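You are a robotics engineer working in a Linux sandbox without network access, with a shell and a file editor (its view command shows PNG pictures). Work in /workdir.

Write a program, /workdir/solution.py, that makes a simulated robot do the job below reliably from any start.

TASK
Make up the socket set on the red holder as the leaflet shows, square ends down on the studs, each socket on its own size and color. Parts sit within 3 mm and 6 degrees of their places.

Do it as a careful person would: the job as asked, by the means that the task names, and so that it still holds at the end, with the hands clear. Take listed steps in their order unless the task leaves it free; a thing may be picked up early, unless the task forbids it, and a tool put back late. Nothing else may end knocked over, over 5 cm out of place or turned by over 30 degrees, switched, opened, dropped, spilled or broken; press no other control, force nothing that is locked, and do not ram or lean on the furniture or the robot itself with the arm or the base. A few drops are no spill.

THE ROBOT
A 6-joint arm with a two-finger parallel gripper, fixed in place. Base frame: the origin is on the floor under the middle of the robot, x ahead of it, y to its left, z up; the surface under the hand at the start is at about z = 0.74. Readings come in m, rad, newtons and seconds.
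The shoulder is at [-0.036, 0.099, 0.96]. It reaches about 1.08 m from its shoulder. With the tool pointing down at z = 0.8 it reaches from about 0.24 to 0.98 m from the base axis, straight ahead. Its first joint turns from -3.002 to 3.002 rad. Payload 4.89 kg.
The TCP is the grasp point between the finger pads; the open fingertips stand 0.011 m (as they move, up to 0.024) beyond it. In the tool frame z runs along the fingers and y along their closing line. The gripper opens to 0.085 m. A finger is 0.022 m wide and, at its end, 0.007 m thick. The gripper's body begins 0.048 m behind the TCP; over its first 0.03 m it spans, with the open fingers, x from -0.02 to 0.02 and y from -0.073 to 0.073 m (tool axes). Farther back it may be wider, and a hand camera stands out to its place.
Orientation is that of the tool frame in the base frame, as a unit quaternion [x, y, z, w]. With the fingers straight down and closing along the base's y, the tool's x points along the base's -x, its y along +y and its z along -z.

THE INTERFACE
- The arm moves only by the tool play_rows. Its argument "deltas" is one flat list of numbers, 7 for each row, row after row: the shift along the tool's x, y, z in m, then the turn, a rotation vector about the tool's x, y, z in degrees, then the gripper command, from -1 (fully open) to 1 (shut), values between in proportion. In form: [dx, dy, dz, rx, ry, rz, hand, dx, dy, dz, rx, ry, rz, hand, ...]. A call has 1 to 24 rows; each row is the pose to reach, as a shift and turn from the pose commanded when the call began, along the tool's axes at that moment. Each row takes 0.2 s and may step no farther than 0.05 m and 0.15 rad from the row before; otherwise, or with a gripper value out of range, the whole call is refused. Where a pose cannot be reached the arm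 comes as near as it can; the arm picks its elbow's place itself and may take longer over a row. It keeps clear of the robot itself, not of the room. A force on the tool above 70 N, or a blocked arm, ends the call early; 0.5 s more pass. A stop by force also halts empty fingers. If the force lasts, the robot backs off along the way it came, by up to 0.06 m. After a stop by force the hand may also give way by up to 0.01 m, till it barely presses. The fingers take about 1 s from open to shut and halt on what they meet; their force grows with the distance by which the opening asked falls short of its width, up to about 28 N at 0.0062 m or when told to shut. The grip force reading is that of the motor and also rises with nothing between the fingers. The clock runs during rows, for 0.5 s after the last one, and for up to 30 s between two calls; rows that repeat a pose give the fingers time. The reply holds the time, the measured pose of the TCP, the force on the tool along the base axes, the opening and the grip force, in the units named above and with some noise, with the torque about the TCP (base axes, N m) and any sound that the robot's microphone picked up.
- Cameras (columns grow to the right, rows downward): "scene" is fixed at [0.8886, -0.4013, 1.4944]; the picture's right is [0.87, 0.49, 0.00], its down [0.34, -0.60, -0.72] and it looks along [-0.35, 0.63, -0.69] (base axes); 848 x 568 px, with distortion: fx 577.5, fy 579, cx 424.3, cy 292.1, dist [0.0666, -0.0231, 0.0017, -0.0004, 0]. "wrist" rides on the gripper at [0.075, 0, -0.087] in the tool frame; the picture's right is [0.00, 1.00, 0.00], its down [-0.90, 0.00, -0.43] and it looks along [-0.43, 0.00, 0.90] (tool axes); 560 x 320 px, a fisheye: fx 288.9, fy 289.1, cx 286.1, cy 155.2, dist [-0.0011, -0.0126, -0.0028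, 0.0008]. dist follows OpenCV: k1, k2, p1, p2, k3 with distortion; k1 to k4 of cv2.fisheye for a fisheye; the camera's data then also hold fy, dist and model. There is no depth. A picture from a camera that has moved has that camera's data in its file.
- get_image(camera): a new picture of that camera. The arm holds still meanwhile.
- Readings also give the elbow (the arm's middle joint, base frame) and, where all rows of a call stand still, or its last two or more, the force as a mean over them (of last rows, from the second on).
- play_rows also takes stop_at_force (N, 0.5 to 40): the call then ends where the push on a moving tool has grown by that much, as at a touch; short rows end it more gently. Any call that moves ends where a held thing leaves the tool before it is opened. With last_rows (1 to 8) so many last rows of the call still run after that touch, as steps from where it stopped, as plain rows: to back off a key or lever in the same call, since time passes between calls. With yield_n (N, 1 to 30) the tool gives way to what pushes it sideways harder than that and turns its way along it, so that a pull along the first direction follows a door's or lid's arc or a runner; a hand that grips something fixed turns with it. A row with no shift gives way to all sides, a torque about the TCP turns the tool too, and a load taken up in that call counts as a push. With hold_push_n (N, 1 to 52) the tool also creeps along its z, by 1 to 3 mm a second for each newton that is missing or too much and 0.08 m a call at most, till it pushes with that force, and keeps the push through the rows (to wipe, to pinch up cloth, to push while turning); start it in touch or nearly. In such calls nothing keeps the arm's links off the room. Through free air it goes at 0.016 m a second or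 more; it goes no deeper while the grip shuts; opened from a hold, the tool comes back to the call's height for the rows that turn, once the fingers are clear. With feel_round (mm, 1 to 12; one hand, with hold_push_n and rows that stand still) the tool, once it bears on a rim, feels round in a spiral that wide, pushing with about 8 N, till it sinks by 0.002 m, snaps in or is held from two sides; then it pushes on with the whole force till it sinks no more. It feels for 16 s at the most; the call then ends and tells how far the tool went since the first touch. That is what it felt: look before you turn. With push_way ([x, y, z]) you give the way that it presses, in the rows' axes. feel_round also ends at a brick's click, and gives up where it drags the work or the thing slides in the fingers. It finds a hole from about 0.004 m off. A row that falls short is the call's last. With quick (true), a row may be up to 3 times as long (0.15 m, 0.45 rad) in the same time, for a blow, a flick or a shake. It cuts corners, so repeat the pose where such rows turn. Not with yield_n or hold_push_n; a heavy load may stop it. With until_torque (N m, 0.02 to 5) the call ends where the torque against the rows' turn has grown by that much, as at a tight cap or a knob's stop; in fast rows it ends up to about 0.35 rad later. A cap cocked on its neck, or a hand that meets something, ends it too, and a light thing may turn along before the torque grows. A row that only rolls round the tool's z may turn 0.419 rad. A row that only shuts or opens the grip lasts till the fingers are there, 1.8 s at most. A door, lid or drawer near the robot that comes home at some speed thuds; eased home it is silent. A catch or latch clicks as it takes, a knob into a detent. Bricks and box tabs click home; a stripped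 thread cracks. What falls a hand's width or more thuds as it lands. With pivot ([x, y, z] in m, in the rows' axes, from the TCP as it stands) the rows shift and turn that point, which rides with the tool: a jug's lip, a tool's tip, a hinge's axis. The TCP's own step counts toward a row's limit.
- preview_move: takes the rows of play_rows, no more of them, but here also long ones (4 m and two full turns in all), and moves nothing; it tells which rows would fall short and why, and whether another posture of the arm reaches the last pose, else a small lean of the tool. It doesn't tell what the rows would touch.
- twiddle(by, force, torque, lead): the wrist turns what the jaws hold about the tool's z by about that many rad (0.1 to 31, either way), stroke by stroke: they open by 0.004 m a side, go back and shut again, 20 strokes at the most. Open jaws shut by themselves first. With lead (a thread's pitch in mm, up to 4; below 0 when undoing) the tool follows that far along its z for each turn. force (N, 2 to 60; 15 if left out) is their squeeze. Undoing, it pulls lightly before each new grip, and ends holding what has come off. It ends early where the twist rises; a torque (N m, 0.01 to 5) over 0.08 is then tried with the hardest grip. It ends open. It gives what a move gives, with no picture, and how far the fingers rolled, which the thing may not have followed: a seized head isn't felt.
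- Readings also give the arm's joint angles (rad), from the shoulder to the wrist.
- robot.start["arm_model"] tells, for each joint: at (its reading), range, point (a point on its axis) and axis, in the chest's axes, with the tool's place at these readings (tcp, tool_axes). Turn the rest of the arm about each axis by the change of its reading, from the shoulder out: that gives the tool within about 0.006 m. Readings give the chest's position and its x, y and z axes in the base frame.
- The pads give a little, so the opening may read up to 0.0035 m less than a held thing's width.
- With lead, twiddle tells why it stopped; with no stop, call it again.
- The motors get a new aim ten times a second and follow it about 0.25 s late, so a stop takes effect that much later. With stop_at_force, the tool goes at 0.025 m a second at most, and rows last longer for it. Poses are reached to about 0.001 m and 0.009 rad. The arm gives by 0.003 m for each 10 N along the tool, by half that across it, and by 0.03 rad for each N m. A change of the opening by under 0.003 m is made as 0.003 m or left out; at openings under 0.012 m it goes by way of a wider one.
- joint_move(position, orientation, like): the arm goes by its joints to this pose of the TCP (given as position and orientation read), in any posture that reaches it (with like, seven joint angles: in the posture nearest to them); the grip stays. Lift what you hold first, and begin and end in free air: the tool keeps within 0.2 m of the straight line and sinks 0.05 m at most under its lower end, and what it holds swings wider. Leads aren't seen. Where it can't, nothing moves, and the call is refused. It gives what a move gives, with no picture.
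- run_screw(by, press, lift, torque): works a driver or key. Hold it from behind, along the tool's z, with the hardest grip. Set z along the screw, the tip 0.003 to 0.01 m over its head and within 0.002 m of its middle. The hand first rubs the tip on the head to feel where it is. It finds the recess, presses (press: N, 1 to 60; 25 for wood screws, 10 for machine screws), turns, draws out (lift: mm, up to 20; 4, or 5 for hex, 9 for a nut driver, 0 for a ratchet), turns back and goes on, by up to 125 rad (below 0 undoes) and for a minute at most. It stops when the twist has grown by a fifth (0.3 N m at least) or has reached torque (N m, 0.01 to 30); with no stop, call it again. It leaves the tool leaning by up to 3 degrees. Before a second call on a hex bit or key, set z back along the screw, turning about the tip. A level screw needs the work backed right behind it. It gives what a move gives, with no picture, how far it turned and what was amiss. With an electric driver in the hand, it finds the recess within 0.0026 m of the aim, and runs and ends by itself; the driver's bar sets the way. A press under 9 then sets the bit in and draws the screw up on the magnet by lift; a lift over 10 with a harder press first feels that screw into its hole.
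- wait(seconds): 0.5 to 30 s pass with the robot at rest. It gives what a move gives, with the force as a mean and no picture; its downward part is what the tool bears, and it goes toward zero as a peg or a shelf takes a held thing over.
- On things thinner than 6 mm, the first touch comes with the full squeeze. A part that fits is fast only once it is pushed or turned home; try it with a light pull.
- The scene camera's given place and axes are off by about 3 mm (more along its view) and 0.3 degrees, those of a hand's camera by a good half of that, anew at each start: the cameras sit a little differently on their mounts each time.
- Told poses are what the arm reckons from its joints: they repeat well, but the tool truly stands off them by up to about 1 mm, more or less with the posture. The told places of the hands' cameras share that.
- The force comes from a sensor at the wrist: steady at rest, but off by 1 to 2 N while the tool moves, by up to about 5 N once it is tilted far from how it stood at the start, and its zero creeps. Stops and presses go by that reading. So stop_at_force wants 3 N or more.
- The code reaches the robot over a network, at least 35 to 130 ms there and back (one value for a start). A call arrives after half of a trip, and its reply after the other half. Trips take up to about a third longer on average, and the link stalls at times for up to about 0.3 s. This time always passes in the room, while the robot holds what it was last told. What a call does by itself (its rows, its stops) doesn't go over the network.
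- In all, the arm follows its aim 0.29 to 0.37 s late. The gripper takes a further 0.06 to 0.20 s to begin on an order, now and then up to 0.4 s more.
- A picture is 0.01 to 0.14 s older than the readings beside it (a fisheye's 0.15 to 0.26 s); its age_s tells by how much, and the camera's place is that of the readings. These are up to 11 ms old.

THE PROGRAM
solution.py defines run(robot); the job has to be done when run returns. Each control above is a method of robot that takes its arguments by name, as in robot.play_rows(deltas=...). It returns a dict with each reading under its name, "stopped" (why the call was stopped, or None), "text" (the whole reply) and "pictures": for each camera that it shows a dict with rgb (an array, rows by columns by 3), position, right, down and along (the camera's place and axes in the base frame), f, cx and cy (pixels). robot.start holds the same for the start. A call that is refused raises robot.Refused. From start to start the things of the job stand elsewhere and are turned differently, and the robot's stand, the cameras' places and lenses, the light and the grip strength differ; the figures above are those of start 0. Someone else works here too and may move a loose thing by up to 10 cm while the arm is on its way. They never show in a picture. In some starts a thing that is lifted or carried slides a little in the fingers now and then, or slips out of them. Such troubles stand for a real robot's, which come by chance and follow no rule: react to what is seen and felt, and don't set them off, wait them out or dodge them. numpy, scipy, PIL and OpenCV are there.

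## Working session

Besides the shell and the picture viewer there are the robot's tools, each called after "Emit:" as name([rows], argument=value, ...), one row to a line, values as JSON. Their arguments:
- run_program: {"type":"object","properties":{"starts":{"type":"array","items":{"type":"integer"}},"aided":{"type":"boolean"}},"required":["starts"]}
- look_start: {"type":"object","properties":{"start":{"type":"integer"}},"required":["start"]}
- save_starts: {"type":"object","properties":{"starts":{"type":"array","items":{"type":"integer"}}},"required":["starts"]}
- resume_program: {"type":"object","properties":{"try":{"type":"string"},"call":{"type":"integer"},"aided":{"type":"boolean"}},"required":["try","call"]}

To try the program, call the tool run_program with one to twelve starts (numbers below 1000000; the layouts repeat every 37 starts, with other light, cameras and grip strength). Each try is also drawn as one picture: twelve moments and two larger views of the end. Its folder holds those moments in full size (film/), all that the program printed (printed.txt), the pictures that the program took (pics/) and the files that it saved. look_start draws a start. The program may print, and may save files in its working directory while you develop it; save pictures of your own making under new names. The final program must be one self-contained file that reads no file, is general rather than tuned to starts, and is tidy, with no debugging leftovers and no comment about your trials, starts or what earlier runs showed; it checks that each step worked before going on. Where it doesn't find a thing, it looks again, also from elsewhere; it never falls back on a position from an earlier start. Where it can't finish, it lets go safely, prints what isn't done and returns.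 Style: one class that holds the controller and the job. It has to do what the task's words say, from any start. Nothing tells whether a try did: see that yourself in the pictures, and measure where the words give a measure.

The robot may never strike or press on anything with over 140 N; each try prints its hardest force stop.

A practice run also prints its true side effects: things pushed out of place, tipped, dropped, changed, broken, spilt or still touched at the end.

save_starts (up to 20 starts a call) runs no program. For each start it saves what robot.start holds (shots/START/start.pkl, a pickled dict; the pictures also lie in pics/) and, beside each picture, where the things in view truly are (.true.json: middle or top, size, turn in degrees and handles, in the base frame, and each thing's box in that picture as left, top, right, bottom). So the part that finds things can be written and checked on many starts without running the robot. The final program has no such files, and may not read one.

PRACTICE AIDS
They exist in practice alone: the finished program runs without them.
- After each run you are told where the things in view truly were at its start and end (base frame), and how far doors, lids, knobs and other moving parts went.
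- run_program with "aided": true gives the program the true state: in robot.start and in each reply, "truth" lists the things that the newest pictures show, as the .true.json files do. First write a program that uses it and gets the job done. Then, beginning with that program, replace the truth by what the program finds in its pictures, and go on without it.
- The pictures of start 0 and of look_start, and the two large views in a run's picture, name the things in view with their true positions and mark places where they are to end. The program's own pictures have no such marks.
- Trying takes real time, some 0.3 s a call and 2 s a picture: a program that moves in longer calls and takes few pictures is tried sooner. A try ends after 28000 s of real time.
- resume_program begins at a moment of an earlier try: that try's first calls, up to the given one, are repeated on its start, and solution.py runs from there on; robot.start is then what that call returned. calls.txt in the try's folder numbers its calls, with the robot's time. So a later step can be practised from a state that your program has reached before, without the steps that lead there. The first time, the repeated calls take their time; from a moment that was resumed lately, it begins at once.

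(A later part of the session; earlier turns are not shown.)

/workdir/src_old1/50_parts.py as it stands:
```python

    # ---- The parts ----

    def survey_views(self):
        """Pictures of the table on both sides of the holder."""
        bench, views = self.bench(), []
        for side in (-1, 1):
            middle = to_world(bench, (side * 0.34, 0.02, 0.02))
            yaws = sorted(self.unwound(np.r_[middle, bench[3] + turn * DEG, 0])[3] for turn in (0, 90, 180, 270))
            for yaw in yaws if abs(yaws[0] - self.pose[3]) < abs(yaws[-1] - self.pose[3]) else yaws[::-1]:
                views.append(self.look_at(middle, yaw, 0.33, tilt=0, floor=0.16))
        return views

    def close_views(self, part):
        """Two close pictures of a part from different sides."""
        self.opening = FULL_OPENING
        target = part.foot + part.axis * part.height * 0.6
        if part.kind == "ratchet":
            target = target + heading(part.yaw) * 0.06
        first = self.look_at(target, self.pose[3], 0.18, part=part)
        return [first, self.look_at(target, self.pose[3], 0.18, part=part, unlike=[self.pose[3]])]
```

```bash
cd /workdir; cat src/15_cues.py src/20_motion.py
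```

```text
def darkness(tones):
    return np.clip((0.22 - brightest(tones)) / 0.1, 0, 1)


def metal_match(tones):
    return np.clip((tones.min(-1) / (brightest(tones) + 1e-3) - 0.15) / 0.25, 0, 1) * (1 - darkness(tones))


def plain_metal(tones):
    return np.clip((tones.min(-1) / (brightest(tones) + 1e-3) - 0.45) / 0.25, 0, 1) * (1 - darkness(tones))


def colour_match(tones, size):
    """How much tones look like the band of a size."""
    hue, saturation, value = np.moveaxis(cv2.cvtColor(
        np.float32(tones).reshape(1, -1, 3), cv2.COLOR_RGB2HSV).reshape(tones.shape), -1, 0)
    if HUES[size] is None:
        return np.clip((0.3 - saturation) / 0.12, 0, 1) * np.clip((value - 0.25) / 0.2, 0, 1)
    slack = (7, 7, 12, 30, 16, 16)[size]
    return (np.clip(2 - np.abs(wrap(hue - HUES[size], 360)) / slack, 0, 1)
            * np.clip((saturation - 0.25) / 0.3, 0, 1) * np.clip((value - 0.08) / 0.08, 0, 1))


def sighted(view, points):
    """The pixels of points, whether nothing known hides them, and the pixels to a metre there."""
    pixels, offset = project(view, points), points - view.position
    distance = np.sqrt(np.einsum("...i,...i", offset, offset))
    return pixels, np.float32(sample(view.depth, pixels) > distance), view.focal[0] / distance


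def edge_cue(view, lines, within, slack, dark):
    """How sharply a view changes across lines of points that go round other points: (strength, weight).

    With dark, only a change from dark inside to light outside counts.
    """
    pixels, seen, scale = sighted(view, lines)
    run, middle = np.diff(pixels, axis=1), (pixels[:, 1:] + pixels[:, :-1]) / 2
    length = np.hypot(run[..., 0], run[..., 1]) + 1e-6
    step = run[..., ::-1] * (-1, 1) * (np.maximum(slack * scale[:, 1:], 1.1) / length)[..., None]
    step *= np.sign((step * (middle - project(view, within))).sum(-1, keepdims=True))
    inner, outer = sample(view.tones, middle - step), sample(view.tones, middle + step)
    weight = np.minimum(length, 8) * seen[:, 1:] * seen[:, :-1]
    change = np.maximum(brightest(outer) - brightest(inner), 0) if dark else brightest(np.abs(outer - inner))
    contrast, soft = change / (brightest(np.maximum(inner, outer)) + 0.15), 0.6 if dark else 0.15
    return np.array([(contrast / (contrast + soft) * (1 + soft) * weight).sum(1), weight.sum(1)])


def area_cue(view, points, measure, size):
    """How well a view's tones at groups of points suit a measure: (strength, weight)."""
    pixels, seen, scale = sighted(view, points)
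    weight = seen * scale * size
    return np.array([(measure(sample(view.tones, pixels)) * weight).mean(1), weight.mean(1)])


def cylinder_sight(view, bases, axes):
    """How a camera sees cylinders about many axes.

    wall gives points by height, radius and angle from the side facing the camera; rim gives the
    angle of the outline for a radius; cap gives the outline of an end that faces up or down the axis.
    """
    bases, axes = bases[:, None], axes[:, None]
    level = ((view.position - bases) * axes).sum(-1)
    toward = view.position - bases - level[..., None] * axes
    off_axis = np.linalg.norm(toward, axis=-1) + 1e-9
    toward = toward / off_axis[..., None]
    sideways = np.cross(axes, toward)

    def wall(height, radius=0.0, angle=0.0):
        height, angle = np.broadcast_arrays(height + 0 * level, angle + 0 * level)
        return bases + axes * height[..., None] + radius * (
            toward * np.cos(angle)[..., None] + sideways * np.sin(angle)[..., None])

    def rim(radius):
        return np.arccos(np.minimum(radius / off_axis, 0.99))

    def cap(height, radius, way):
        arc = np.linspace(-1, 1, 8)
        return wall(height, radius, np.where((level - height) * way > 0, np.pi + arc * (np.pi - rim(radius)),
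                                             arc * rim(radius)))

    return Record(wall=wall, rim=rim, cap=cap, steepness=lambda height: np.arctan2(level - height, off_axis))


def side_cues(view, sight, sections, slack, dark):
    """The cues of the two long sides of a row of cylinders."""
    return {name: sum(edge_cue(view, sight.wall(np.linspace(low + 0.002, high - 0.001, 3 + int((high - low) / 0.014)),
                                                radius, side * sight.rim(radius)),
                               sight.wall((low + high) / 2), slack, dark) for low, high, radius in sections)
            for name, side in (("left", 1), ("right", -1))}


def round_cues(part, feet, turns, view, slack):
    """What a view shows of a socket, the adapter or the extension at many poses."""
    sight = cylinder_sight(view, feet, turns[..., 2])
    cues = side_cues(view, sight, part.profile, slack, part.black)
    top = part.profile[0 if part.kind == "adapter" else -1]
    cues["ends"] = sum(edge_cue(view, sight.cap(height - way * 0.0005, radius - 0.0003, way),
                                sight.wall(height - way * 0.01), slack, part.black)
                       for height, radius, way in ((0, part.profile[0, 2], -1), (*top[1:], 1)))
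    low, high, radius = part.profile[np.diff(part.profile[:, :2]).argmax()]
    rim, slant = sight.rim(radius), np.cos(sight.steepness(part.height / 2))
    heights = low + np.repeat([0.15, 0.4, 0.65], 3) * (min(high, part.height - 0.005) - low)
    cues["body"] = area_cue(view, sight.wall(heights, radius, np.tile([-0.5, 0, 0.5], 3) * rim),
                            darkness if part.black else metal_match, (slant + 0.2 * part.black) / 40)
    if part.size is not None:
        arc, bore = np.linspace(-1, 1, 8) * rim, BORES[part.size] / 2
        facing = np.clip(np.sin(sight.steepness(part.height)) - 0.3, 0, 1)
        cues["band"] = area_cue(view, sight.wall(part.height - BAND.mean(), radius, 0.7 * arc),
                                lambda tones: colour_match(tones, part.size), slant ** 2 / 15)
        cues["band edge"] = edge_cue(view, sight.wall(part.height - BAND[0], radius, 0.85 * arc),
                                     sight.wall(0), slack, False) * slant[:, 0]
        cues["bore"] = area_cue(view, sight.wall(part.height, 0.6 * bore, np.arange(6) * np.pi / 3),
                                darkness, facing / 13)
        if not part.black:
            cues["bore edge"] = edge_cue(view, sight.wall(part.height, 1.1 * bore, np.linspace(0, 2 * np.pi, 13)),
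                                         sight.wall(part.height), slack, True) * facing[:, 0] * 2
    return cues


def ratchet_cues(feet, turns, view, slack):
    """What a view shows of the ratchet at many poses."""
    sight = cylinder_sight(view, feet + turns[..., 2] * HANDLE_HEIGHT, turns[..., 0])
    cues = side_cues(view, sight, HANDLE, slack, False)
    cues["end"] = edge_cue(view, sight.cap(*HANDLE[-1, 1:], 1), sight.wall(HANDLE[-1, 1] - 0.02), slack, False)
    camera = np.einsum("ni,nij->nj", view.position - feet, turns)

    def placed(xy, z):
        local = np.concatenate([xy + 0 * z[..., None], z[..., None] + 0 * xy[:, :1]], -1)
        return feet[:, None] + local @ turns.transpose(0, 2, 1)

    above = camera[:, 2:] > HEAD_FACES.mean()
    near, far = np.where(above, *HEAD_FACES[::-1]), np.where(above, *HEAD_FACES)
    for name, outline in (("head left", HEAD), ("head right", HEAD * (1, -1))):
        cues[name] = 0
        for arc in (outline[:3], outline[2:6], outline[5:]):
            outward = unit(np.cross(np.r_[arc[-1] - arc[0], 0], UP))[:2]
            outward *= np.sign(outward @ arc[1])
            facing = (camera[:, :2] - arc[1]) @ outward > 0
            for face, weight in ((near, 1), (far, facing)):
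                cues[name] += edge_cue(view, placed(arc, face), placed(np.zeros((1, 2)), face), slack, False) * weight
    cues["body"] = area_cue(view, np.hstack([
        sight.wall(np.linspace(0.05, 0.22, 12), 0.007, np.tile([-0.4, 0.4], 6)),
        placed(np.array([(-0.01, 0), (0, 0.01), (0, -0.01), (0.008, 0)]), near)]), plain_metal, 1 / 20)
    circle = heading(np.linspace(0.5, 2 * np.pi - 0.5, 11))[:, :2] * LEVER[2] + (LEVER[0], 0)
    face = np.full((len(feet), 1), LEVER[1])
    cues["lever"] = edge_cue(view, placed(circle, face), placed(np.array([(LEVER[0], 0)]), face), slack,
                             True) * np.clip(unit(camera)[:, 2] * 2 - 0.6, 0, 1)
    return cues


def likeness(part, feet, turns, views, slack=0.0015):
    """How well a part at each of many poses explains views, from 0 to 1; slack is the leeway for its edges."""
    feet = np.reshape(feet, (-1, 3))
    turns, totals = np.broadcast_to(turns, (len(feet), 3, 3)), {"left": np.zeros((2, len(feet)))}
    for view in views:
        offset = feet + turns @ part.middle - view.position
        distance = np.linalg.norm(offset, axis=1)
        shown = np.flatnonzero((offset @ view.axes[2] > 0.45 * distance) & (distance < 0.6))
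        for first in range(0, len(shown), 1000):
            some = shown[first:first + 1000]
            cues = (ratchet_cues(feet[some], turns[some], view, slack) if part.kind == "ratchet"
                    else round_cues(part, feet[some], turns[some], view, slack))
            for name, cue in cues.items():
                totals.setdefault(name, np.zeros((2, len(feet))))[:, some] += cue
    terms = np.array([(strength + 6 * UNSEEN) / (weight + 6) for strength, weight in totals.values()])
    likeness.terms = dict(zip(totals, terms))
    return np.exp(np.average(np.log(0.04 + terms), 0, [2.5 if name == ("body" if part.kind == "ratchet" else "band") else 1
                                                       for name in totals])) - 0.04


def polish(part, views, shifts, turns=(), reach=0.005):
    """A copy of a part in the best pose near its own, shifted along and turned about given directions."""
    shifts, turns = np.reshape(shifts, (-1, 3)), np.reshape(turns, (-1, 3))
    count = len(shifts) + len(turns)
    trials = np.random.default_rng(0).normal(size=(12 * count ** 2 + 8, count))
    trials = np.vstack([np.zeros(count), trials, -trials])
    arms = np.full((len(turns), 1), part.length / 2.5)
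    if part.kind == "ratchet":
        arms[np.abs(turns @ part.turn[:, 0]) > 0.9] = 0.02
    middle, turn, spread = middle_of(part), part.turn, reach * 0.7
    while spread > 0.00025:
        moves, twists = trials[:, :len(shifts)] @ shifts * spread, trials[:, len(shifts):] @ (turns / arms) * spread
        tried = turned(twists) @ turn
        scores = likeness(part, middle + moves - tried @ part.middle, tried, views, max(spread * 0.8, 0.0009))
        best = np.argsort(-scores)[:max(len(trials) // 12, 3)]
        middle, turn = middle + moves[best].mean(0), turned(twists[best].mean(0)) @ turn
        spread *= 0.6 if count < 3 else 0.75
    found = imagined(part, middle - turn @ part.middle, turn)
    found.score = likeness(part, found.foot, turn, views)[0]
    return found


def hunch(part, middles, ways, views):
    """A quick and rough likeness of a part whose length runs some ways through some middles."""
    total, weights = np.zeros((2, len(middles)))
    for view in views:
        light = cv2.GaussianBlur(np.log(view.tones.mean(-1) + 0.1), (0, 0), 1)
        busy = np.hypot(cv2.Sobel(light, cv2.CV_32F, 1, 0), cv2.Sobel(light, cv2.CV_32F, 0, 1))
        layer = darkness(view.tones) if part.black else np.minimum(2 * busy, 1) * (0.2 + 0.8 * metal_match(view.tones))
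        layer = cv2.GaussianBlur(np.float32(layer), (0, 0), 3)
        layers = [(layer, along) for along in np.linspace(-0.35, 0.35, 3 + int(part.length / 0.08)) * part.length]
        if part.size is not None and HUES[part.size] is not None:
            band = cv2.GaussianBlur(np.float32(colour_match(view.tones, part.size)), (0, 0), 1)
            layers.append((cv2.dilate(band, np.ones((25, 25))), part.length / 2 - BAND.mean()))
        shown = np.flatnonzero(np.linalg.norm(middles - view.position, axis=1) < 0.55)
        for layer, along in layers if len(shown) else ():
            pixels, seen, scale = sighted(view, middles[shown] + ways[shown] * along)
            weight = seen * (scale / 1450) ** 2
            total[shown] += weight * np.log(0.05 + sample(layer, pixels))
            weights[shown] += weight
    return (total - 1) / (weights + 0.4)


def read_yaw(part, views):
    """The yaw of an upright socket's square: a deep one's by its two labels, a short one's by its hexagon."""
    angles, yaws = np.arange(360) * DEG, np.arange(180) * DEG
    fit = 0
    for view in views:
        if part.kind == "deep":
            points = part.foot + heading(angles)[:, None] * part.radius + UP * (
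                part.height - np.linspace(0.013, 0.0205, 6))[:, None]
            pixels, seen, _ = sighted(view, points)
            ink = sample(view.tones, pixels).min(-1).max(-1)
            facing = heading(angles) @ unit((view.position - part.foot) * (1, 1, 0))
            weight = seen.min(-1) * np.clip((facing - 0.3) / 0.3, 0, 1)
            ink = np.minimum(ink / (np.percentile(ink[facing > 0.4], 70) + 0.02), 1)
            pattern = np.clip(0.5 + (0.0135 - np.abs(wrap(angles - yaws[:, None], np.pi)) * part.radius) / 0.002, 0, 1)
            fit = fit - ((ink - 0.15 - 0.7 * pattern) ** 2 * weight).sum(-1)
        else:
            radii = np.linspace(0.99, 1.12, 4) * BORES[part.size] / 2
            pixels, seen, _ = sighted(view, part.foot + UP * part.height + heading(angles)[:, None] * radii[:, None])
            ink = np.log(brightest(sample(view.tones, pixels)) + 0.15).mean(-1)
            fit = fit - correlation(ink, np.cos(6 * (angles - yaws[:, None])), seen.min(-1))
    return yaws[fit.argmax()]


class SocketSet:
    """The controller and the job."""

    def __init__(self, robot):
        self.robot = robot
        self.reply = robot.start
        self.shoulder = np.add(robot.start["chest position"], robot.start["arm_model"]["point"][0])
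        self.opening = FULL_OPENING
        self.mount = np.zeros(6)
        self.steps = make_parts()
        self.parts = sum(self.steps, [])
        self.holder = self.leaflet = self.rest = self.table = self.held = None
        self.take_measured_pose()

    # ---- The arm ----

    def measured(self):
        """The tool's position and axes as last read."""
        return np.array(self.reply["position"]), Rotation.from_quat(self.reply["orientation"]).as_matrix()

    def measured_pose(self):
        position, axes = self.measured()
        return np.r_[position, tool_angles(axes)]

    def take_measured_pose(self):
        self.commanded = self.measured()
        self.pose = self.unwound(self.measured_pose())

    def unwound(self, pose):
        """The same pose with its yaw in the turn that the last joint can reach."""
        bearing = self.posture(pose).bearing
        return np.r_[pose[:3], bearing + wrap(pose[3] - bearing), pose[4:]]

    def posture(self, poses):
        """Whether the arm reaches poses, and the balls (x, y, z, radius) round its wrist and forearm there."""
        axes = tool_axes(poses[..., 3:])
        wrist = poses[..., :3] - 0.242 * axes[..., 2]
        offset = wrist - self.shoulder
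        level = np.hypot(offset[..., 0], offset[..., 1])
        bearing = bearing_of(offset) - np.arcsin(0.134 / np.maximum(level, 0.134))
        side = heading(bearing + np.pi / 2)
        link = np.cross(side, axes[..., 2])
        bent, link = np.linalg.norm(link, axis=-1), unit(link)
        roll = np.arctan2((np.cross(link, axes[..., 0]) * axes[..., 2]).sum(-1), (link * axes[..., 0]).sum(-1))
        middle = wrist + 0.1 * link
        first = middle - 0.127 * side
        out = first - self.shoulder - 0.007 * side
        stretch = np.linalg.norm(out, axis=-1)
        cos = np.clip((stretch ** 2 + 0.392 ** 2 - 0.425 ** 2) / (2 * 0.392 * stretch), -1, 1)[..., None]
        forearm = np.cross(unit(out), side) * np.sqrt(1 - cos ** 2) - unit(out) * cos
        centres = [wrist + axes[..., 2] * 0.045, wrist, wrist - axes[..., 2] * 0.03, wrist + link * 0.05, middle,
                   middle + link * 0.03, middle - side * 0.06, first - side * 0.03]
        centres = np.stack(centres + [first + forearm * length for length in (0, 0.06, 0.12, 0.18)], -2)
        reached = (stretch < 0.809) & (stretch > 0.24) & (level > 0.24) & (bent > 0.45) & (np.abs(roll) < 2.93)
        return Record(reached=reached, bearing=bearing, stretch=stretch,
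                      balls=np.concatenate([centres, np.full(centres.shape[:-1] + (1,), 0.05)], -1))

    def play(self, poses, pressing=False, **options):
        """Plays poses as rows. Afterwards the commanded pose is brought back in line with the readings."""
        position, axes = self.commanded
        deltas = []
        for pose in poses:
            turn = Rotation.from_matrix(axes.T @ tool_axes(pose[3:])).as_rotvec(degrees=True)
            deltas += [*(pose[:3] - position) @ axes, *turn, 1 - 2 * self.opening / FULL_OPENING]
        self.reply = self.robot.play_rows(deltas=[float(value) for value in deltas], **options)
        self.pose = np.array(poses[-1])
        self.commanded = self.pose[:3], tool_axes(self.pose[3:])
        position, axes = self.measured()
        shift = np.linalg.norm(position - self.commanded[0])
        turn = Rotation.from_matrix(axes.T @ self.commanded[1]).magnitude()
        if self.reply["stopped"] or not pressing and (shift > 0.9 * MM or turn > 0.6 * DEG):
            self.take_measured_pose()
        if self.held and self.reply["gripper_width"] < self.held.width - 0.005:
            part, place, self.held = self.held.part, middle_of(self.carried()), None
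            self.lose(part, place)
            raise Trouble(f"the {part.name} slipped out of the fingers")
        return self.reply["stopped"]

    def glide(self, *goals, speed=0.22):
        """Moves through free air along straight lines, easing into and out of each."""
        calls, start = [[]], self.pose
        for goal in goals:
            change = goal - start
            length = max(np.linalg.norm(change[:3]) / (0.2 * speed), np.abs(change[3:]).sum() / 0.13)
            if length > 0.002:
                count = int(length) + 3
                pace = np.minimum(np.minimum(np.arange(1, count + 1), np.arange(count, 0, -1)), 3) / 3
                pace = pace if pace.sum() >= length else np.ones(count)
                rows = [start + change * share for share in np.cumsum(pace) / pace.sum()]
                if len(calls[-1]) + len(rows) > 22 and calls[-1]:
                    calls.append([])
                calls[-1] += rows
            start = goal
        calls[-1] += [goals[-1]] * 2
        for rows in calls:
            for first in range(0, len(rows), 24):
                if self.play(rows[first:first + 24]):
                    raise Trouble(f"a move was stopped: {self.reply['stopped']}")
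        if np.linalg.norm(self.measured()[0] - goals[-1][:3]) > 0.01:
            raise Trouble("the arm fell short of a pose")

    def creep(self, goal, force=None):
        """Moves slowly where the hand or its load may touch something. Tells whether it got through."""
        change = goal - self.pose
        count = int(min(max(np.linalg.norm(change[:3]) / 0.004, np.abs(change[3:]).sum() / (2 * DEG)), 20)) + 1
        rows = [self.pose + change * share for share in np.arange(1, count + 1) / count] + [goal] * 3
        return not self.play(rows, pressing=True, **({"stop_at_force": force} if force else {}))

    def set_fingers(self, opening):
        self.opening = opening
        self.play([self.pose] * 2, pressing=True)

    # ---- Keeping clear ----

    def placed(self, without=()):
        """The parts whose place is known."""
        return [part for part in self.parts if part.foot is not None and not any(part is other for other in without)]

    def solids(self, without=()):
        """What stands on the table, as cylinders and boxes."""
        cylinders = [rod for part in self.placed(without) for rod in rods(part)]
        boxes = []
        if self.leaflet is not None:
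            axes, (width, slant) = leaflet_axes(self.leaflet), LEAFLET_SIZE
            boxes.append((self.leaflet[:3] + axes @ (0, slant / 2, -0.015), axes,
                          np.array([width / 2 + 0.006, slant / 2 + 0.008, 0.02])))
            boxes.append((to_world(self.leaflet, (0, 0.13, 0.04)), spun(self.leaflet[3]), (0.17, 0.07, 0.04)))
        if self.rest is not None:
            boxes.append((to_world(self.rest, (0.127, 0, 0.005)), spun(self.rest[3]), (0.079, 0.018, 0.005)))
            boxes += [(to_world(self.rest, (x, 0, 0.013)), spun(self.rest[3]), (0.008, 0.018, 0.013))
                      for x in (0.057, 0.199)]
        if self.holder is not None:
            axes = spun(self.holder[3])
            boxes.append((to_world(self.holder, (0, 0, 0)), axes, PLATE))
            boxes.append((to_world(self.holder, (*CRADLE[:2], 0)), axes, (0.008, 0.016, CRADLE[2])))
            cylinders.append((to_world(self.holder, (*BOSS[:2], 0)), UP, BOSS[2], 0.015))
            cylinders += [(to_world(self.holder, (x, y, 0)), UP, STUD_TOP, 0.008)
                          for x in STUD_X for y in (DEEP_ROW, SHORT_ROW)]
        return cylinders, boxes

    def gaps(self, points, without=(), within=0.06):
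        """The distance from points to the nearest solid on the table, counted up to a limit."""
        flat = points.reshape(-1, 3)
        gap = np.full(len(flat), float(within))
        cylinders, boxes = self.solids(without)
        for solid, distance, top, size in (
                [(rod, rod_distance, abs(rod[1][2]) * rod[2] + np.hypot(*rod[1][:2]) * rod[3], np.hypot(*rod[2:]))
                 for rod in cylinders]
                + [(box, box_distance, np.abs(box[1][2]) @ box[2], np.linalg.norm(box[2])) for box in boxes]):
            near = np.flatnonzero((flat[:, 2] < solid[0][2] + top + within)
                                  & (np.abs(flat[:, 0] - solid[0][0]) < size + within)
                                  & (np.abs(flat[:, 1] - solid[0][1]) < size + within))
            gap[near] = np.minimum(gap[near], distance(flat[near], solid))
        return gap.reshape(points.shape[:-1])

    def clearance(self, poses, opening=None, without=(), load=None):
        """The room that hand, wrist and load have at each pose; -1 where the arm does not reach."""
        poses = np.asarray(poses, float)
        arm = self.posture(poses)
        room = np.full(poses.shape[:-1], -1.0)
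        near = poses[arm.reached]
        hand = hand_balls(self.opening if opening is None else opening)
        hand = hand if load is None else np.vstack([hand, load])
        points = near[:, None, :3] + hand[:, :3] @ tool_axes(near[:, 3:]).transpose(0, 2, 1)
        wrist = arm.balls[arm.reached]
        room[arm.reached] = np.minimum.reduce([
            (self.gaps(points[:, :6], without, 0.09) - hand[:6, 3]).min(-1, initial=1) - 0.004,
            (self.gaps(points[:, 6:], without, 0.04) - hand[6:, 3]).min(-1, initial=1),
            (self.gaps(wrist[..., :3], without, 0.1) - wrist[..., 3]).min(-1, initial=1) - 0.008,
            (points[..., 2] - hand[:, 3]).min(-1, initial=1) - TABLE + 0.002,
            (wrist[..., 2] - wrist[..., 3]).min(-1, initial=1) - TABLE - 0.008])
        return room

    def on_table(self, points, margin=0.0):
        """Whether points lie over the stretch of table on which things were seen to stand."""
        return np.array([cv2.pointPolygonTest(self.table, (float(point[0]), float(point[1])), True) > margin
                         for point in points])

    def line_clearance(self, start, goal, **more):
        change = goal - start
        count = int(max(np.linalg.norm(change[:3]) / 0.015, np.abs(change[3:]).max() / (8 * DEG))) + 2
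        return self.clearance(start + change * np.linspace(0, 1, count)[:, None], **more)

    def carried(self):
        """The held part where it is now."""
        position, axes = self.measured()
        return imagined(self.held.part, position + axes @ self.held.foot, axes @ self.held.turn)

    def load_balls(self):
        """Balls round the held part, in tool axes."""
        return np.array([(*middle + axis * along, radius)
                         for middle, axis, half, radius in rods(imagined(self.held.part, self.held.foot, self.held.turn))
                         for along in np.linspace(-1, 1, 2 + int(half / 0.004)) * max(half - radius / 4, 0)])

    def ways(self, start, goal):
        """Ways from one pose to another as lists of poses, the low and short ones first."""
        aside = np.r_[heading(bearing_of(goal - start) + np.pi / 2), 0, 0, 0]
        ways = []
        for rise in (0, 0.015, 0.03, 0.045, 0.06, 0.08, 0.1, 0.15, 0.2, 0.26):
            first, last = (np.r_[pose[:2], max(start[2], goal[2]) + rise, pose[3:]] for pose in (start, goal))
            ways.append((rise, [first, last]))
            for share in (0.3, 0.5, 0.7) if self.held and rise < 0.05 else ():
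                for swerve in (-0.09, -0.06, -0.03, 0.03, 0.06, 0.09):
                    via = first + (last - first) * share + aside * swerve
                    if self.on_table(via[None])[0]:
                        ways.append((rise + abs(swerve) / 4, [first, via, last]))
            for pull in (0.05, 0.1, 0.17, 0.25):
                inner = [pose + pull * unit(np.r_[self.shoulder[:2] - pose[:2], 0, 0, 0, 0]) for pose in (first, last)]
                ways += [(rise + pull + 0.03, [first, *inner, last]), (rise + pull + 0.04, inner)]
        return [way for _, way in sorted(ways, key=lambda option: option[0])]

    def clear_above(self, pose, **more):
        """The lowest pose at or straight above a given one that has ample room, or else the most."""
        poses = pose + RISE * np.arange(0, 0.17, 0.01)[:, None]
        return poses[np.minimum(self.clearance(poses, **more), AMPLE_ROOM).argmax()]

    def travel(self, goal):
        """Goes to a pose by the lowest way that is clear. Where room is short at either end, it goes straight up or down."""
        more = {"load": self.load_balls()} if self.held else {}
        goal = self.unwound(np.asarray(goal, float))
        start, end = self.clear_above(self.pose, **more), self.clear_above(goal, **more)
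        need = np.clip(self.clearance([start, end], **more).min(), 0.003, AMPLE_ROOM) - 0.001
        for way in [[]] + self.ways(start, end):
            way = [start, *way, end]
            if all(self.line_clearance(first, last, **more).min() >= need for first, last in zip(way[:-1], way[1:])):
                return self.glide(*way, goal, speed=0.14 if self.held else 0.22)
        raise Trouble("there is no clear way for the arm")
```

```bash
cd /workdir; cat src/30_views.py src/40_holder.py
```

```text
    # ---- Pictures ----

    def look(self, camera="wrist"):
        return self.view_of(self.robot.get_image(camera=camera)["pictures"][camera], camera == "wrist")

    def view_of(self, picture, on_hand):
        """A picture with its camera and a mask of what neither the robot nor the lens's rim hides."""
        rgb = np.asarray(picture["rgb"], np.float32)
        view = Record(rgb=rgb, grey=rgb.mean(-1), fisheye=picture.get("model") == "fisheye", on_hand=on_hand,
                      focal=(picture["f"], picture.get("fy", picture["f"])), centre=(picture["cx"], picture["cy"]),
                      dist=picture.get("dist", np.zeros(5)), told=(np.array(picture["position"], float), np.array(
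                          [picture["right"], picture["down"], picture["along"]], float)))
        self.place_camera(view, self.mount if on_hand else np.zeros(6))
        position, axes = self.measured()
        free = np.zeros(view.grey.shape, np.uint8)
        free[2:-2, 2:-2] = 1
        if on_hand:
            rows, columns = np.indices(free.shape)
            free[np.hypot(columns - view.centre[0], rows - view.centre[1]) > 1.04 * view.focal[0]] = 0
            for half, outline in finger_links(self.reply["gripper_width"]):
                corners = position + np.array([(x, *yz) for x in (-half, half) for yz in outline]) @ axes.T
                hull = cv2.convexHull(np.round(project(view, corners)).astype(np.int32))
                cv2.fillConvexPoly(free, hull, 0)
                cv2.polylines(free, [hull], True, 0, 7)
        else:
            wrist, elbow = self.posture(self.measured_pose()).balls[:, :3], np.array(self.reply["elbow"])
            shares = np.linspace(0, 1, 12)[:, None]
            for point in np.vstack([wrist, position - axes[:, 2] * (0.02 + 0.2 * shares),
                                    elbow + (wrist[8] - elbow) * shares]):
                radius = 0.08 * view.focal[0] / max((point - view.position) @ view.axes[2], 0.1)
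                cv2.circle(free, tuple(int(value) for value in project(view, point)), int(radius), 0, -1)
        view.free = free.astype(np.float32)
        return view

    @staticmethod
    def place_camera(view, mount):
        """Sets a view's camera off its told place by a shift and a turn in its own axes."""
        position, axes = view.told
        view.position = position + mount[:3] @ axes
        view.axes = turned(mount[3:]).T @ axes

    @staticmethod
    def viewpoints(target, yaw, tilt, distance):
        """Tool poses from which the hand camera looks straight at a point."""
        angles = np.column_stack([yaw.ravel(), tilt.ravel(), np.zeros(yaw.size)])
        sight = tool_axes(angles + (0, CAMERA_LEAN, 0))[..., 2]
        return np.hstack([target - sight * distance.reshape(-1, 1) - tool_axes(angles) @ CAMERA_AT, angles])

    def look_at(self, target, yaw, distance, tilt=12 * DEG, part=None, unlike=(), floor=0.1):
        """Takes a picture of a point from a clear place as near as may be to the one asked for."""
        turn, lean, farther = np.meshgrid(span(180, 10)[1:] * DEG, np.array([-12, 0, 12, 24]) * DEG,
                                          (0, 0.02, 0.045, 0.08, 0.13))
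        poses = self.viewpoints(target, yaw + turn, tilt + lean, distance + farther)
        cost = (np.abs(turn) / (40 * DEG) + np.abs(lean) / (15 * DEG) + farther / 0.03).ravel()
        for other in unlike:
            cost += np.maximum(80 * DEG - np.abs(wrap(poses[:, 3] - other)), 0) / (8 * DEG)
        cameras = poses[:, :3] + tool_axes(poses[:, 3:]) @ CAMERA_AT
        sight = target + (cameras - target)[:, None] * np.linspace(0.12, 1, 25)[:, None]
        cost += 6 * np.clip(1 - self.gaps(sight, [part], 0.02).min(-1) / 0.015, 0, 2)
        usable = np.flatnonzero(self.posture(poses).reached & (poses[:, 2] > TABLE + floor))
        for index in usable[np.argsort(cost[usable])][:120]:
            if self.clearance(poses[index:index + 1])[0] > 0.015:
                self.travel(poses[index])
                return self.look()
        raise Trouble("there is no place to look from")

    # ---- The holder and the leaflet ----

    @staticmethod
    def redness(view):
        rgb = cv2.GaussianBlur(view.rgb, (0, 0), 0.8)
        return np.clip(((rgb[..., 0] - rgb[..., 1:].max(-1)) / (rgb.sum(-1) + 25) - 0.1) / 0.15, 0, 1)

    @staticmethod
    def holder_pattern(points, blur):
        """How red the holder and its surroundings are at points in its axes."""
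        inside = (PLATE[:2] - np.abs(points[..., :2])).min(-1)
        marks = [(x, y, radius) for x, radius in zip(STUD_X, [0.008, 0.008, *DISC_RADII[2:]])
                 for y in (DEEP_ROW, SHORT_ROW)]
        marks += [(*BOSS[:2], 0.015), (*CRADLE[:2], 0.012)] + [(x, y, 0.004) for x, y, _ in NUMERALS]
        for x, y, radius in marks:
            inside = np.minimum(inside, np.hypot(points[..., 0] - x, points[..., 1] - y) - radius)
        return np.clip(0.5 + inside / blur, 0, 1).astype(np.float32)

    def match_holder(self, views, centre, reach, yaws, step):
        """The holder's best fitting frame within reach of a point, and how well it fits (up to 1)."""
        ground = lattice(span(reach + 0.24, step), span(reach + 0.24, step), TABLE + PLATE[2]) + (*centre[:2], 0)
        red = seen = 0
        for view in views:
            pixels = project(view, ground)
            weight = sample(view.free, pixels)
            red, seen = red + sample(self.redness(view), pixels) * weight, seen + weight
        red, seen = red / np.maximum(seen, 1), np.minimum(seen, 1)
        patch, best = lattice(span(0.24, step), span(0.24, step)), (-1, None)
        for yaw in yaws:
            local = patch @ spun(yaw)
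            window = (np.abs(local[..., :2]) < PLATE[:2] + 0.025).all(-1).astype(np.float32)
            pattern = self.holder_pattern(local, 2 * step) * window
            n, r, rr, p, pp, rp = (cv2.matchTemplate(image, kernel, cv2.TM_CCORR) for image, kernel in (
                (seen, window), (red, window), (red * red, window), (seen, pattern), (seen, pattern ** 2),
                (red, pattern)))
            n = np.maximum(n, 0.4 * window.sum())
            score = (rp - r * p / n) / np.sqrt(np.maximum((rr - r * r / n) * (pp - p * p / n), 0) + 0.002 * n * n)
            score *= np.minimum(n / (0.7 * window.sum()), 1)
            row, column = np.unravel_index(score.argmax(), score.shape)
            if score.max() > best[0]:
                best = score.max(), np.r_[ground[row + len(patch) // 2, column + len(patch) // 2, :2], TABLE, yaw]
        return best[1], best[0]

    def search_holder(self, views, centre, reach):
        """Finds the holder, turned any way, to a few millimetres. Gives None where it is not in view."""
        frame, _ = self.match_holder(views, centre, reach, np.arange(0, 360, 6) * DEG, 0.005)
        yaws = frame[3] + np.r_[span(5, 1), 180 + span(5, 1)] * DEG
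        frame, score = self.match_holder(views, frame, 0.03, yaws, 0.002)
        return frame if score > 0.55 else None

    def find_numerals(self, view, frame):
        """The holder's white numerals that a view shows clear on red: their indices and pixels."""
        patch = lattice(span(0.0115, 0.00025), np.arange(-28, 27) * 0.00025)
        indices, pixels = [], []
        for index, numeral in enumerate(NUMERALS):
            middle = numeral
            if sample(view.free, project(view, to_world(frame, middle + patch[::6, ::6]))).min() < 1:
                continue
            for _ in range(4):
                rgb = sample(view.rgb, project(view, to_world(frame, middle + patch)))
                low, high = np.percentile(rgb[..., 1], (30, 95))
                ink = np.clip((rgb[..., 1] - low) / (high - low + 1e-6) - 0.2, 0, 1) + 1e-9
                middle = middle + np.tensordot(ink, patch, 2) / ink.sum()
            border = np.concatenate([rgb[0], rgb[-1], rgb[:, 0], rgb[:, -1]])
            red = (border[:, 0] > 1.6 * border[:, 1] + 4).mean()
            if red > 0.96 and high > 2 * low + 10 and np.linalg.norm(middle - numeral) < 0.006:
                indices.append(index)
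                pixels.append(project(view, to_world(frame, middle)))
        return indices, np.reshape(pixels, (-1, 2))

    def fit_holder(self, views):
        """Brings the holder's frame up to date from its numerals. Tells whether enough of them agreed."""
        frame = self.holder
        for _ in range(2):
            found = [(view, *self.find_numerals(view, frame)) for view in views]
            if sum(len(indices) for _, indices, _ in found) < 2:
                return False

            def misses(change):
                moved = frame + (change[0], change[1], 0, change[2])
                return np.concatenate([(project(view, to_world(moved, NUMERALS[indices])) - pixels).ravel()
                                       for view, indices, pixels in found])

            change = least_squares(lambda x: np.r_[misses(x) / 0.3, x / (0.004, 0.004, 0.02)], np.zeros(3),
                                   loss="soft_l1", x_scale=0.001).x
            errors = np.linalg.norm(misses(change).reshape(-1, 2), axis=1)
            frame = frame + (change[0], change[1], 0, change[2])
        agreeing = (errors < 0.8).sum()
        if agreeing < max(0.6 * len(errors), 2 if np.linalg.norm(frame - self.holder) < 0.004 else 3):
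            return False
        self.set_holder(frame)
        return True

    def set_holder(self, frame):
        self.holder = frame
        for part in self.parts:
            if part.seated:
                part.foot, part.turn = to_world(frame, part.seat), spun(frame[3])

    def check_holder(self, view):
        """Makes sure by its numerals, or else its border, that the holder is where it was; finds it anew if not."""
        if self.fit_holder([view]):
            return
        outward = heading(np.arange(120) * 3 * DEG) * PLATE
        border = outward / np.abs(outward / PLATE).max(-1, keepdims=True)
        normals = np.where(np.abs(border) > PLATE - 1e-6, np.sign(border), 0) * 0.004
        red = self.redness(view)
        (inner, top, foot), seen = zip(*((sample(red, pixels), seen) for pixels, seen, _ in (
            sighted(view, to_world(self.holder, points))
            for points in (border - normals + UP * PLATE[2], border + normals + UP * PLATE[2], border + normals))))
        seen = np.min(seen, 0) > 0
        self.note("border", seen.sum(), (inner - np.minimum(top, foot) > 0.4)[seen].mean())
        if seen.sum() < 6 or (inner - np.minimum(top, foot) > 0.4)[seen].mean() < 0.7:
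            self.find_holder_again()

    def find_holder_again(self):
        self.glide(self.clear_above(np.r_[self.pose[:2], max(self.pose[2], TABLE + 0.16), self.pose[3:]]), speed=0.1)
        before, views = self.holder, []
        for side in (-1, 1):
            views.append(self.look_at(to_world(before, (side * 0.06, -0.02, 0)), self.pose[3], 0.32, 0, floor=0.18))
        if not self.fit_holder(views):
            frame = self.search_holder(views, before, 0.15)
            if frame is None:
                raise Trouble("the holder was not found again")
            self.set_holder(frame)
            self.fit_holder(views)
        if np.abs(wrap(self.holder - before)).max() > 0.02:
            raise Trouble("the holder has been moved")

    def calibrate(self, views):
        """Finds how the hand camera sits on its mount, from the numerals seen from several sides."""
        found = [(view, *self.find_numerals(view, self.holder)) for view in views]
        if sum(len(indices) >= 3 for _, indices, _ in found) < 3:
            return False

        def misses(values):
            errors = []
            for view, indices, pixels in found:
                self.place_camera(view, values[4:])
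                errors.append((project(view, to_world(self.holder + values[:4], NUMERALS[indices])) - pixels).ravel())
            return np.r_[np.concatenate(errors) / 0.25, values[2] / 0.0005, values[4:7] / 0.002, values[7:] / 0.004]

        values = least_squares(misses, np.zeros(10), loss="soft_l1", x_scale=0.001).x
        errors = misses(values)
        self.holder, self.mount = self.holder + values[:4], values[4:]
        return np.median(np.abs(errors)) < 2

    def bench(self):
        """A frame at the holder with x along the bench and y away from the robot."""
        away = (self.holder[:2] - self.shoulder[:2]) @ heading(self.holder[3] + np.pi / 2)[:2] > 0
        return np.r_[self.holder[:2], TABLE, self.holder[3] + (0 if away else np.pi)]

    def find_leaflet(self, views):
        """Finds the leaflet by its dark red pictures on a white board. Tells whether it did."""
        board = lattice(span(0.2, 0.01), np.arange(0.01, 0.29, 0.01)).reshape(-1, 3)
        inside = np.max([np.min([board[:, 0] - left, right - board[:, 0], board[:, 1] - low, high - board[:, 1]], 0)
                         for left, right, low, high in LEAFLET_PANELS], 0)
        pattern = np.clip(0.5 + inside / 0.012, 0, 1)
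        layers = [cv2.GaussianBlur(np.dstack([self.redness(view), view.grey / np.percentile(view.grey, 97),
                                              view.free]), (0, 0), 2) for view in views]

        def scores(frames):
            points = frames[:, None, :3] + board @ np.array([leaflet_axes(frame).T for frame in frames])
            total = weights = 0
            for view, layer in zip(views, layers):
                red, light, free = np.moveaxis(sample(layer, project(view, points)), -1, 0)
                fit = correlation(red, pattern, free) - correlation(light, pattern, free)
                total, weights = total + fit / 2 * free.mean(-1), weights + free.mean(-1)
            return total / np.maximum(weights, 0.8)

        best = to_world(self.bench(), (0, 0.24, 0)).tolist() + [self.bench()[3]]
        for along, across, step, turn in ((0.33, 0.15, 0.015, 18), (0.02, 0.02, 0.004, 6), (0.004, 0.004, 0.002, 1.5)):
            places = to_world(best, lattice(span(along, step), span(across, step)).reshape(-1, 3))
            frames = [np.column_stack([places, np.full(len(places), best[3] + yaw)])
                      for yaw in span(turn, turn / 3) * DEG]
            fits = np.concatenate([scores(group) for group in frames])
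            best = np.vstack(frames)[fits.argmax()]
        if fits.max() > 0.55:
            self.leaflet = best
        return fits.max() > 0.55

    def find_bench(self):
        """Finds the holder and the leaflet, and calibrates the hand camera over the holder."""
        views = [self.view_of(self.robot.start["pictures"]["scene"], False)]
        for bearing in (30, -15, 75, None):
            self.holder = self.search_holder(views, (0.5, 0.2), 0.6)
            if self.holder is not None and self.find_leaflet(views):
                break
            if bearing is None:
                raise Trouble("the holder and the leaflet were not found")
            self.glide(np.r_[self.pose[:2], 1.12, self.pose[3:]], self.unwound(np.r_[
                self.shoulder + heading(bearing * DEG) * 0.5 + UP * 0.16, bearing * DEG, 15 * DEG, 0]))
            views = [view for view in views if view.on_hand] + [self.look(), self.look("scene")]
        for turn in (0, 45 * DEG):
            bench = self.bench()
            yaws = bench[3] + turn + np.array([0, 90, 180, 270]) * DEG
            views = [self.look_at(to_world(bench, (0, 0, 0.01)), yaw, 0.26, tilt=5 * DEG, floor=0.14)
                     for yaw in sorted(yaws, key=lambda yaw: self.unwound(np.r_[bench[:3], yaw, 0, 0])[3])]
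            frame = self.search_holder(views[-2:], self.holder, 0.15)
            if frame is not None:
                self.holder = frame
                if self.calibrate(views):
                    self.find_leaflet(views)
                    return views
        raise Trouble("the holder's numerals could not be made out")
```

```bash
cd /workdir; cat src/45_score.py src/50_parts.py
```

```text
    # ---- Finding the parts ----

    def prepare(self, views, without=()):
        """Adds to views their colours relative to the table's, and the depth of the known solids in them."""
        shapes = [rod_corners(rod) for part in self.placed(without) for rod in rods(part)]
        strip = lattice((0, 0.1), np.linspace(0, 1, 6)).reshape(-1, 3)
        shapes += [self.leaflet[:3] + (strip + (left, 0, 0)) * (*LEAFLET_SIZE, 0) @ leaflet_axes(self.leaflet).T
                   for left in np.linspace(-0.5, 0.4, 10)]
        for view in views:
            if not hasattr(view, "tones"):
                pixels = project(view, to_world(self.bench(), lattice(span(0.5, 0.01), span(0.2, 0.01))))
                rgb = sample(view.rgb, pixels)[sample(view.free, pixels) > 0.99]
                plain = rgb[(np.ptp(rgb, axis=1) < 0.3 * rgb.mean(1)) & (rgb.mean(1) > 35)]
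                table = np.median(plain if len(plain) > 30 else view.rgb[view.free > 0], 0)
                view.tones = cv2.GaussianBlur(view.rgb / np.float32(table), (0, 0), 0.6)
            view.depth = np.full(view.free.shape, 9, np.float32)
            distances = [np.linalg.norm(corners - view.position, axis=1).mean() for corners in shapes]
            for index in np.argsort(distances)[::-1]:
                if (unit(shapes[index] - view.position) @ view.axes[2]).min() > 0.2:
                    hull = cv2.convexHull(np.round(project(view, shapes[index])).astype(np.int32))
                    cv2.fillConvexPoly(view.depth, hull, distances[index])
            view.depth *= view.free
        return views

    def resting_places(self, part, centre, reach, fallen):
        """Groups of (middles, ways) in which a part could stand, or else lie, within reach of a point."""
        ratchet = part.kind == "ratchet"
        radius, step = (HANDLE[-1, 2], 0.006) if ratchet else (part.radius, 0.004)
        ground = to_world(np.r_[centre[:2], self.holder[2], self.bench()[3]],
                          lattice(span(reach[0], step), span(reach[1], step)))
        floor = np.full(ground.shape[:2], 1.0, np.float32)
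        for level in np.arange(0, 0.055 if fallen else 0.001, 0.0025):
            unknown = floor == 1
            free = self.gaps(ground[unknown] + UP * (radius + level), [part], radius) > radius - 0.002
            floor[unknown] = np.where(free, level, 1)
        standing = (ground + UP * (floor[..., None] + part.length / 2))[floor < 0.03]
        groups = [] if ratchet else [(standing, way + 0 * standing) for way in (UP, -UP)[:1 + fallen]]
        if not (fallen or ratchet):
            return groups
        along = np.linspace(-1, 1, 3 + int(part.length / 0.015)) * (part.length - radius) / 2
        slopes = np.array([0, 1, -1, 2, -2, 3, -3, 4, -4] if fallen else [0]) * min(0.011 / part.length, 0.25)
        cells, middles, ways = np.indices(floor.shape)[::-1].transpose(1, 2, 0)[floor < 1], [], []
        for yaw in np.arange(0, 360, 4 if ratchet else 10 if part.length > 0.05 else 15) * DEG:
            floors = 1 - sample(1 - floor, cells[:, None] + np.round(along[:, None] * heading(yaw)[:2] / step))
            if ratchet:
                floors[:, 0] += 0.01
            needs = (floors[:, None] - slopes[:, None] * along).max(-1)
            height, slope = needs.min(-1), slopes[needs.argmin(-1)]
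            rests = height < 0.06
            height = height + radius if fallen else 0 * height + 0.004 + HANDLE_HEIGHT
            middles.append((ground[floor < 1] + UP * height[:, None])[rests])
            ways.append(unit(heading(yaw + self.bench()[3]) + UP * slope[rests, None]))
        return groups + [(np.vstack(middles), np.vstack(ways))]

    def refine(self, part, views, reach=0.004):
        """A copy of a part in the pose near its own that views suggest, with its likeness as its score."""
        level = abs(part.turn[2, 2]) > 0.9999
        if part.kind == "ratchet":
            if level and abs(part.foot[2] - self.holder[2] - 0.004) < 0.0005:
                return polish(part, views, np.eye(3)[:2], UP, reach)
            return polish(part, views, np.eye(3), part.turn.T, reach)
        if level:
            on_table = heights_of(part)[0] < self.holder[2] + 0.001
            return polish(part, views, np.eye(3)[:2 if on_table else 3], (), reach)
        return polish(part, views, np.eye(3), part.turn.T[:2], reach)

    def candidates(self, part, views, centre, reach, fallen):
        """Copies of a part in the poses that views suggest near a point, the likeliest first."""
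        found = []
        self.prepare(views, [part])
        for middles, ways in self.resting_places(part, centre, reach, fallen):
            if not len(middles):
                continue
            lying = abs(ways[0, 2]) < 0.99
            best = np.argsort(-hunch(part, middles, ways, views))[:16000 if lying and fallen else 4000]
            middles, ways = middles[best], ways[best]
            scores = likeness(part, *poses_along(part, middles, ways), views, 0.004 if lying else 0.003)
            for _ in range(5 if lying else 2):
                index = scores.argmax()
                rolls = np.arange(0, 360 if fallen and part.kind == "ratchet" else 1, 15) * DEG
                feet, turns = zip(*(poses_along(part, middles[index], ways[index], roll) for roll in rolls))
                roll = likeness(part, feet, turns, views, 0.003).argmax()
                found.append(self.refine(imagined(part, feet[roll], turns[roll]), views, 0.006 if lying else 0.003))
                scores[(np.linalg.norm(middles - middles[index], axis=1) < 0.012) & (ways @ ways[index] > 0.8)] = 0
        return sorted(found, key=lambda copy: -copy.score)

    @staticmethod
    def adopt(part, found):
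        part.foot, part.turn = found.foot, found.turn

    @staticmethod
    def lose(part, place):
        part.foot, part.seated, part.last_place, part.felt = None, False, place, []

    def views_round(self, point, distance, count, turn=0.0):
        """Pictures of a point from evenly spread sides."""
        self.opening = FULL_OPENING
        yaws = sorted(self.unwound(np.r_[point, self.bench()[3] + turn + index * 2 * np.pi / count, 0, 0])[3]
                      for index in range(count))
        yaws = yaws if abs(yaws[0] - self.pose[3]) < abs(yaws[-1] - self.pose[3]) else yaws[::-1]
        return [self.look_at(point, yaw, distance, tilt=0, floor=0.14) for yaw in yaws]

    def close_views(self, part, floor=0.1):
        """Two close pictures of a part from different sides."""
        self.opening = FULL_OPENING
        target, distance = middle_of(part) + UP * 0.004, 0.18
        if part.kind == "ratchet":
            target, distance = target - part.turn[:, 0] * 0.05, 0.2
        first = self.look_at(target, self.pose[3], distance, part=part, floor=floor)
        return [first, self.look_at(target, self.pose[3], distance, part=part, floor=floor, unlike=[self.pose[3]])]

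    def survey(self, views):
        """Finds the parts as they stand at the start, the easiest first."""
        for side in (-1, 1):
            views = views + self.views_round(to_world(self.bench(), (side * 0.34, 0.02, 0.02)), 0.33, 4)
        for part in sorted(self.parts, key=lambda part: {"ratchet": 1, "adapter": 3, "extension": 4}.get(
                part.kind, 2 * (part.size == len(HUES) - 1))):
            reach = (0.35, 0.3) if part.kind == "ratchet" else (0.6, 0.33)
            found = self.candidates(part, views, self.holder, reach, fallen=False)
            self.note("survey", part.name, [round(copy.score, 2) for copy in found])
            if found and found[0].score > PRESENT - 0.05:
                self.adopt(part, found[0])
                if part.kind == "ratchet":
                    self.rest = np.r_[part.foot[:2], self.holder[2], bearing_of(part.turn[:, 0])]
        points = [*to_world(self.holder, lattice(PLATE[0] * np.array([-1, 1]), PLATE[1] * np.array([-1, 1])).reshape(-1, 3))]
        self.table = cv2.convexHull(np.float32(points + [middle_of(part) for part in self.placed()])[:, :2].copy())

    def review(self, views, without=()):
        """Checks that the loose parts which views show are still where they were."""
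        for part in self.placed(without):
            if not part.seated and likeness(part, part.foot, part.turn, self.prepare(views, [part]), 0.002)[0] < GONE:
                found = self.refine(part, views)
                self.note("review", part.name, found.score)
                if found.score > PRESENT:
                    self.adopt(part, found)
                elif found.score < UNSEEN + 0.05:
                    self.lose(part, middle_of(part))

    def inspect(self, part):
        """Measures a part's pose from close by, and checks its neighbours on the way."""
        views = self.prepare(self.close_views(part), [part])
        found = self.refine(part, views)
        if np.linalg.norm(middle_of(found) - middle_of(part)) > 0.003:
            found = self.refine(found, views)
        self.note("inspect", found.score, (middle_of(found) - middle_of(part)) / MM)
        if found.score < PRESENT:
            self.lose(part, middle_of(part))
            raise Trouble(f"the {part.name} is no longer where it was")
        if part.size is not None and is_upright(found):
            found.turn = spun(read_yaw(found, views))
        self.adopt(part, found)
        known = len(self.placed())
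        self.review(views, [part])
        if len(self.placed()) < known:
            raise Trouble(f"a neighbour of the {part.name} is no longer where it was")

    def shows_seated(self, part, views):
        """Whether views show a part right down on its seat."""
        rises = np.arange(-4, 18) * MM
        scores = likeness(part, to_world(self.holder, part.seat) + UP * rises[:, None], spun(self.holder[3]),
                          self.prepare(views, [part]))
        self.note("seated?", part.name, rises[scores.argmax()] / MM, scores.max())
        return scores.max() > PRESENT - 0.05 and rises[scores.argmax()] < 0.004

    def searches(self, part):
        """Ever wider sets of pictures in which to search for a part, each with the stretch that it covers."""
        if part.last_place is not None:
            place = np.r_[part.last_place[:2], TABLE + 0.02]
            yield self.views_round(place, 0.27, 4, part.searches * 0.6), place, (0.17, 0.17)
        for places, distance, count in ((((-0.34, 0), (0, 0), (0.34, 0)), 0.33, 4),
                                        (((-0.45, 0), (-0.22, 0.1), (-0.15, -0.15), (0, 0.13), (0.15, -0.15),
                                          (0.22, 0.1), (0.45, 0)), 0.25, 3)):
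            yield [view for place in places for view in self.views_round(
                to_world(self.bench(), (*place, 0.02)), distance, count, 0.8 * part.searches)], self.holder, (0.64, 0.36)

    def seek(self, part):
        """Searches for a part that has been moved or has fallen."""
        part.searches += 1
        for views, centre, reach in self.searches(part):
            self.fit_holder(views)
            self.review(views)
            if self.shows_seated(part, views):
                part.seated = True
                return self.set_holder(self.holder)
            for found in self.candidates(part, views, centre, reach, fallen=True)[:3]:
                self.note("candidate", found.score, middle_of(found), found.turn[:, 2])
                if found.score > PRESENT - 0.1:
                    close = self.close_views(found, floor=0.125)
                    near = [view for view in views if np.linalg.norm(view.position - found.foot) < 0.36]
                    found = self.candidates(part, close + near, middle_of(found), (0.016, 0.016), fallen=True)[:1]
                    self.note("checked", [(copy.score, middle_of(copy), copy.turn[:, 2]) for copy in found])
                    if found and found[0].score > PRESENT:
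                        part.searches = 0
                        return self.adopt(part, found[0])

    def check_seats(self, parts):
        """Looks whether parts are on their seats; those that are not count as lost."""
        self.opening = FULL_OPENING
        places = (-0.11, 0.0, 0.11) if len(parts) > 2 else [middle_of(parts[0]) @ spun(self.holder[3])[:, 0]
                                                             - self.holder[:3] @ spun(self.holder[3])[:, 0]]
        views = [self.look_at(to_world(self.holder, (x, 0, 0.04)), self.holder[3] + np.pi / 2, 0.22, floor=0.125)
                 for x in places]
        self.fit_holder(views)
        for part in parts:
            if not self.shows_seated(part, views) and not self.shows_seated(part, self.close_views(part, 0.125)):
                self.lose(part, middle_of(part))
```

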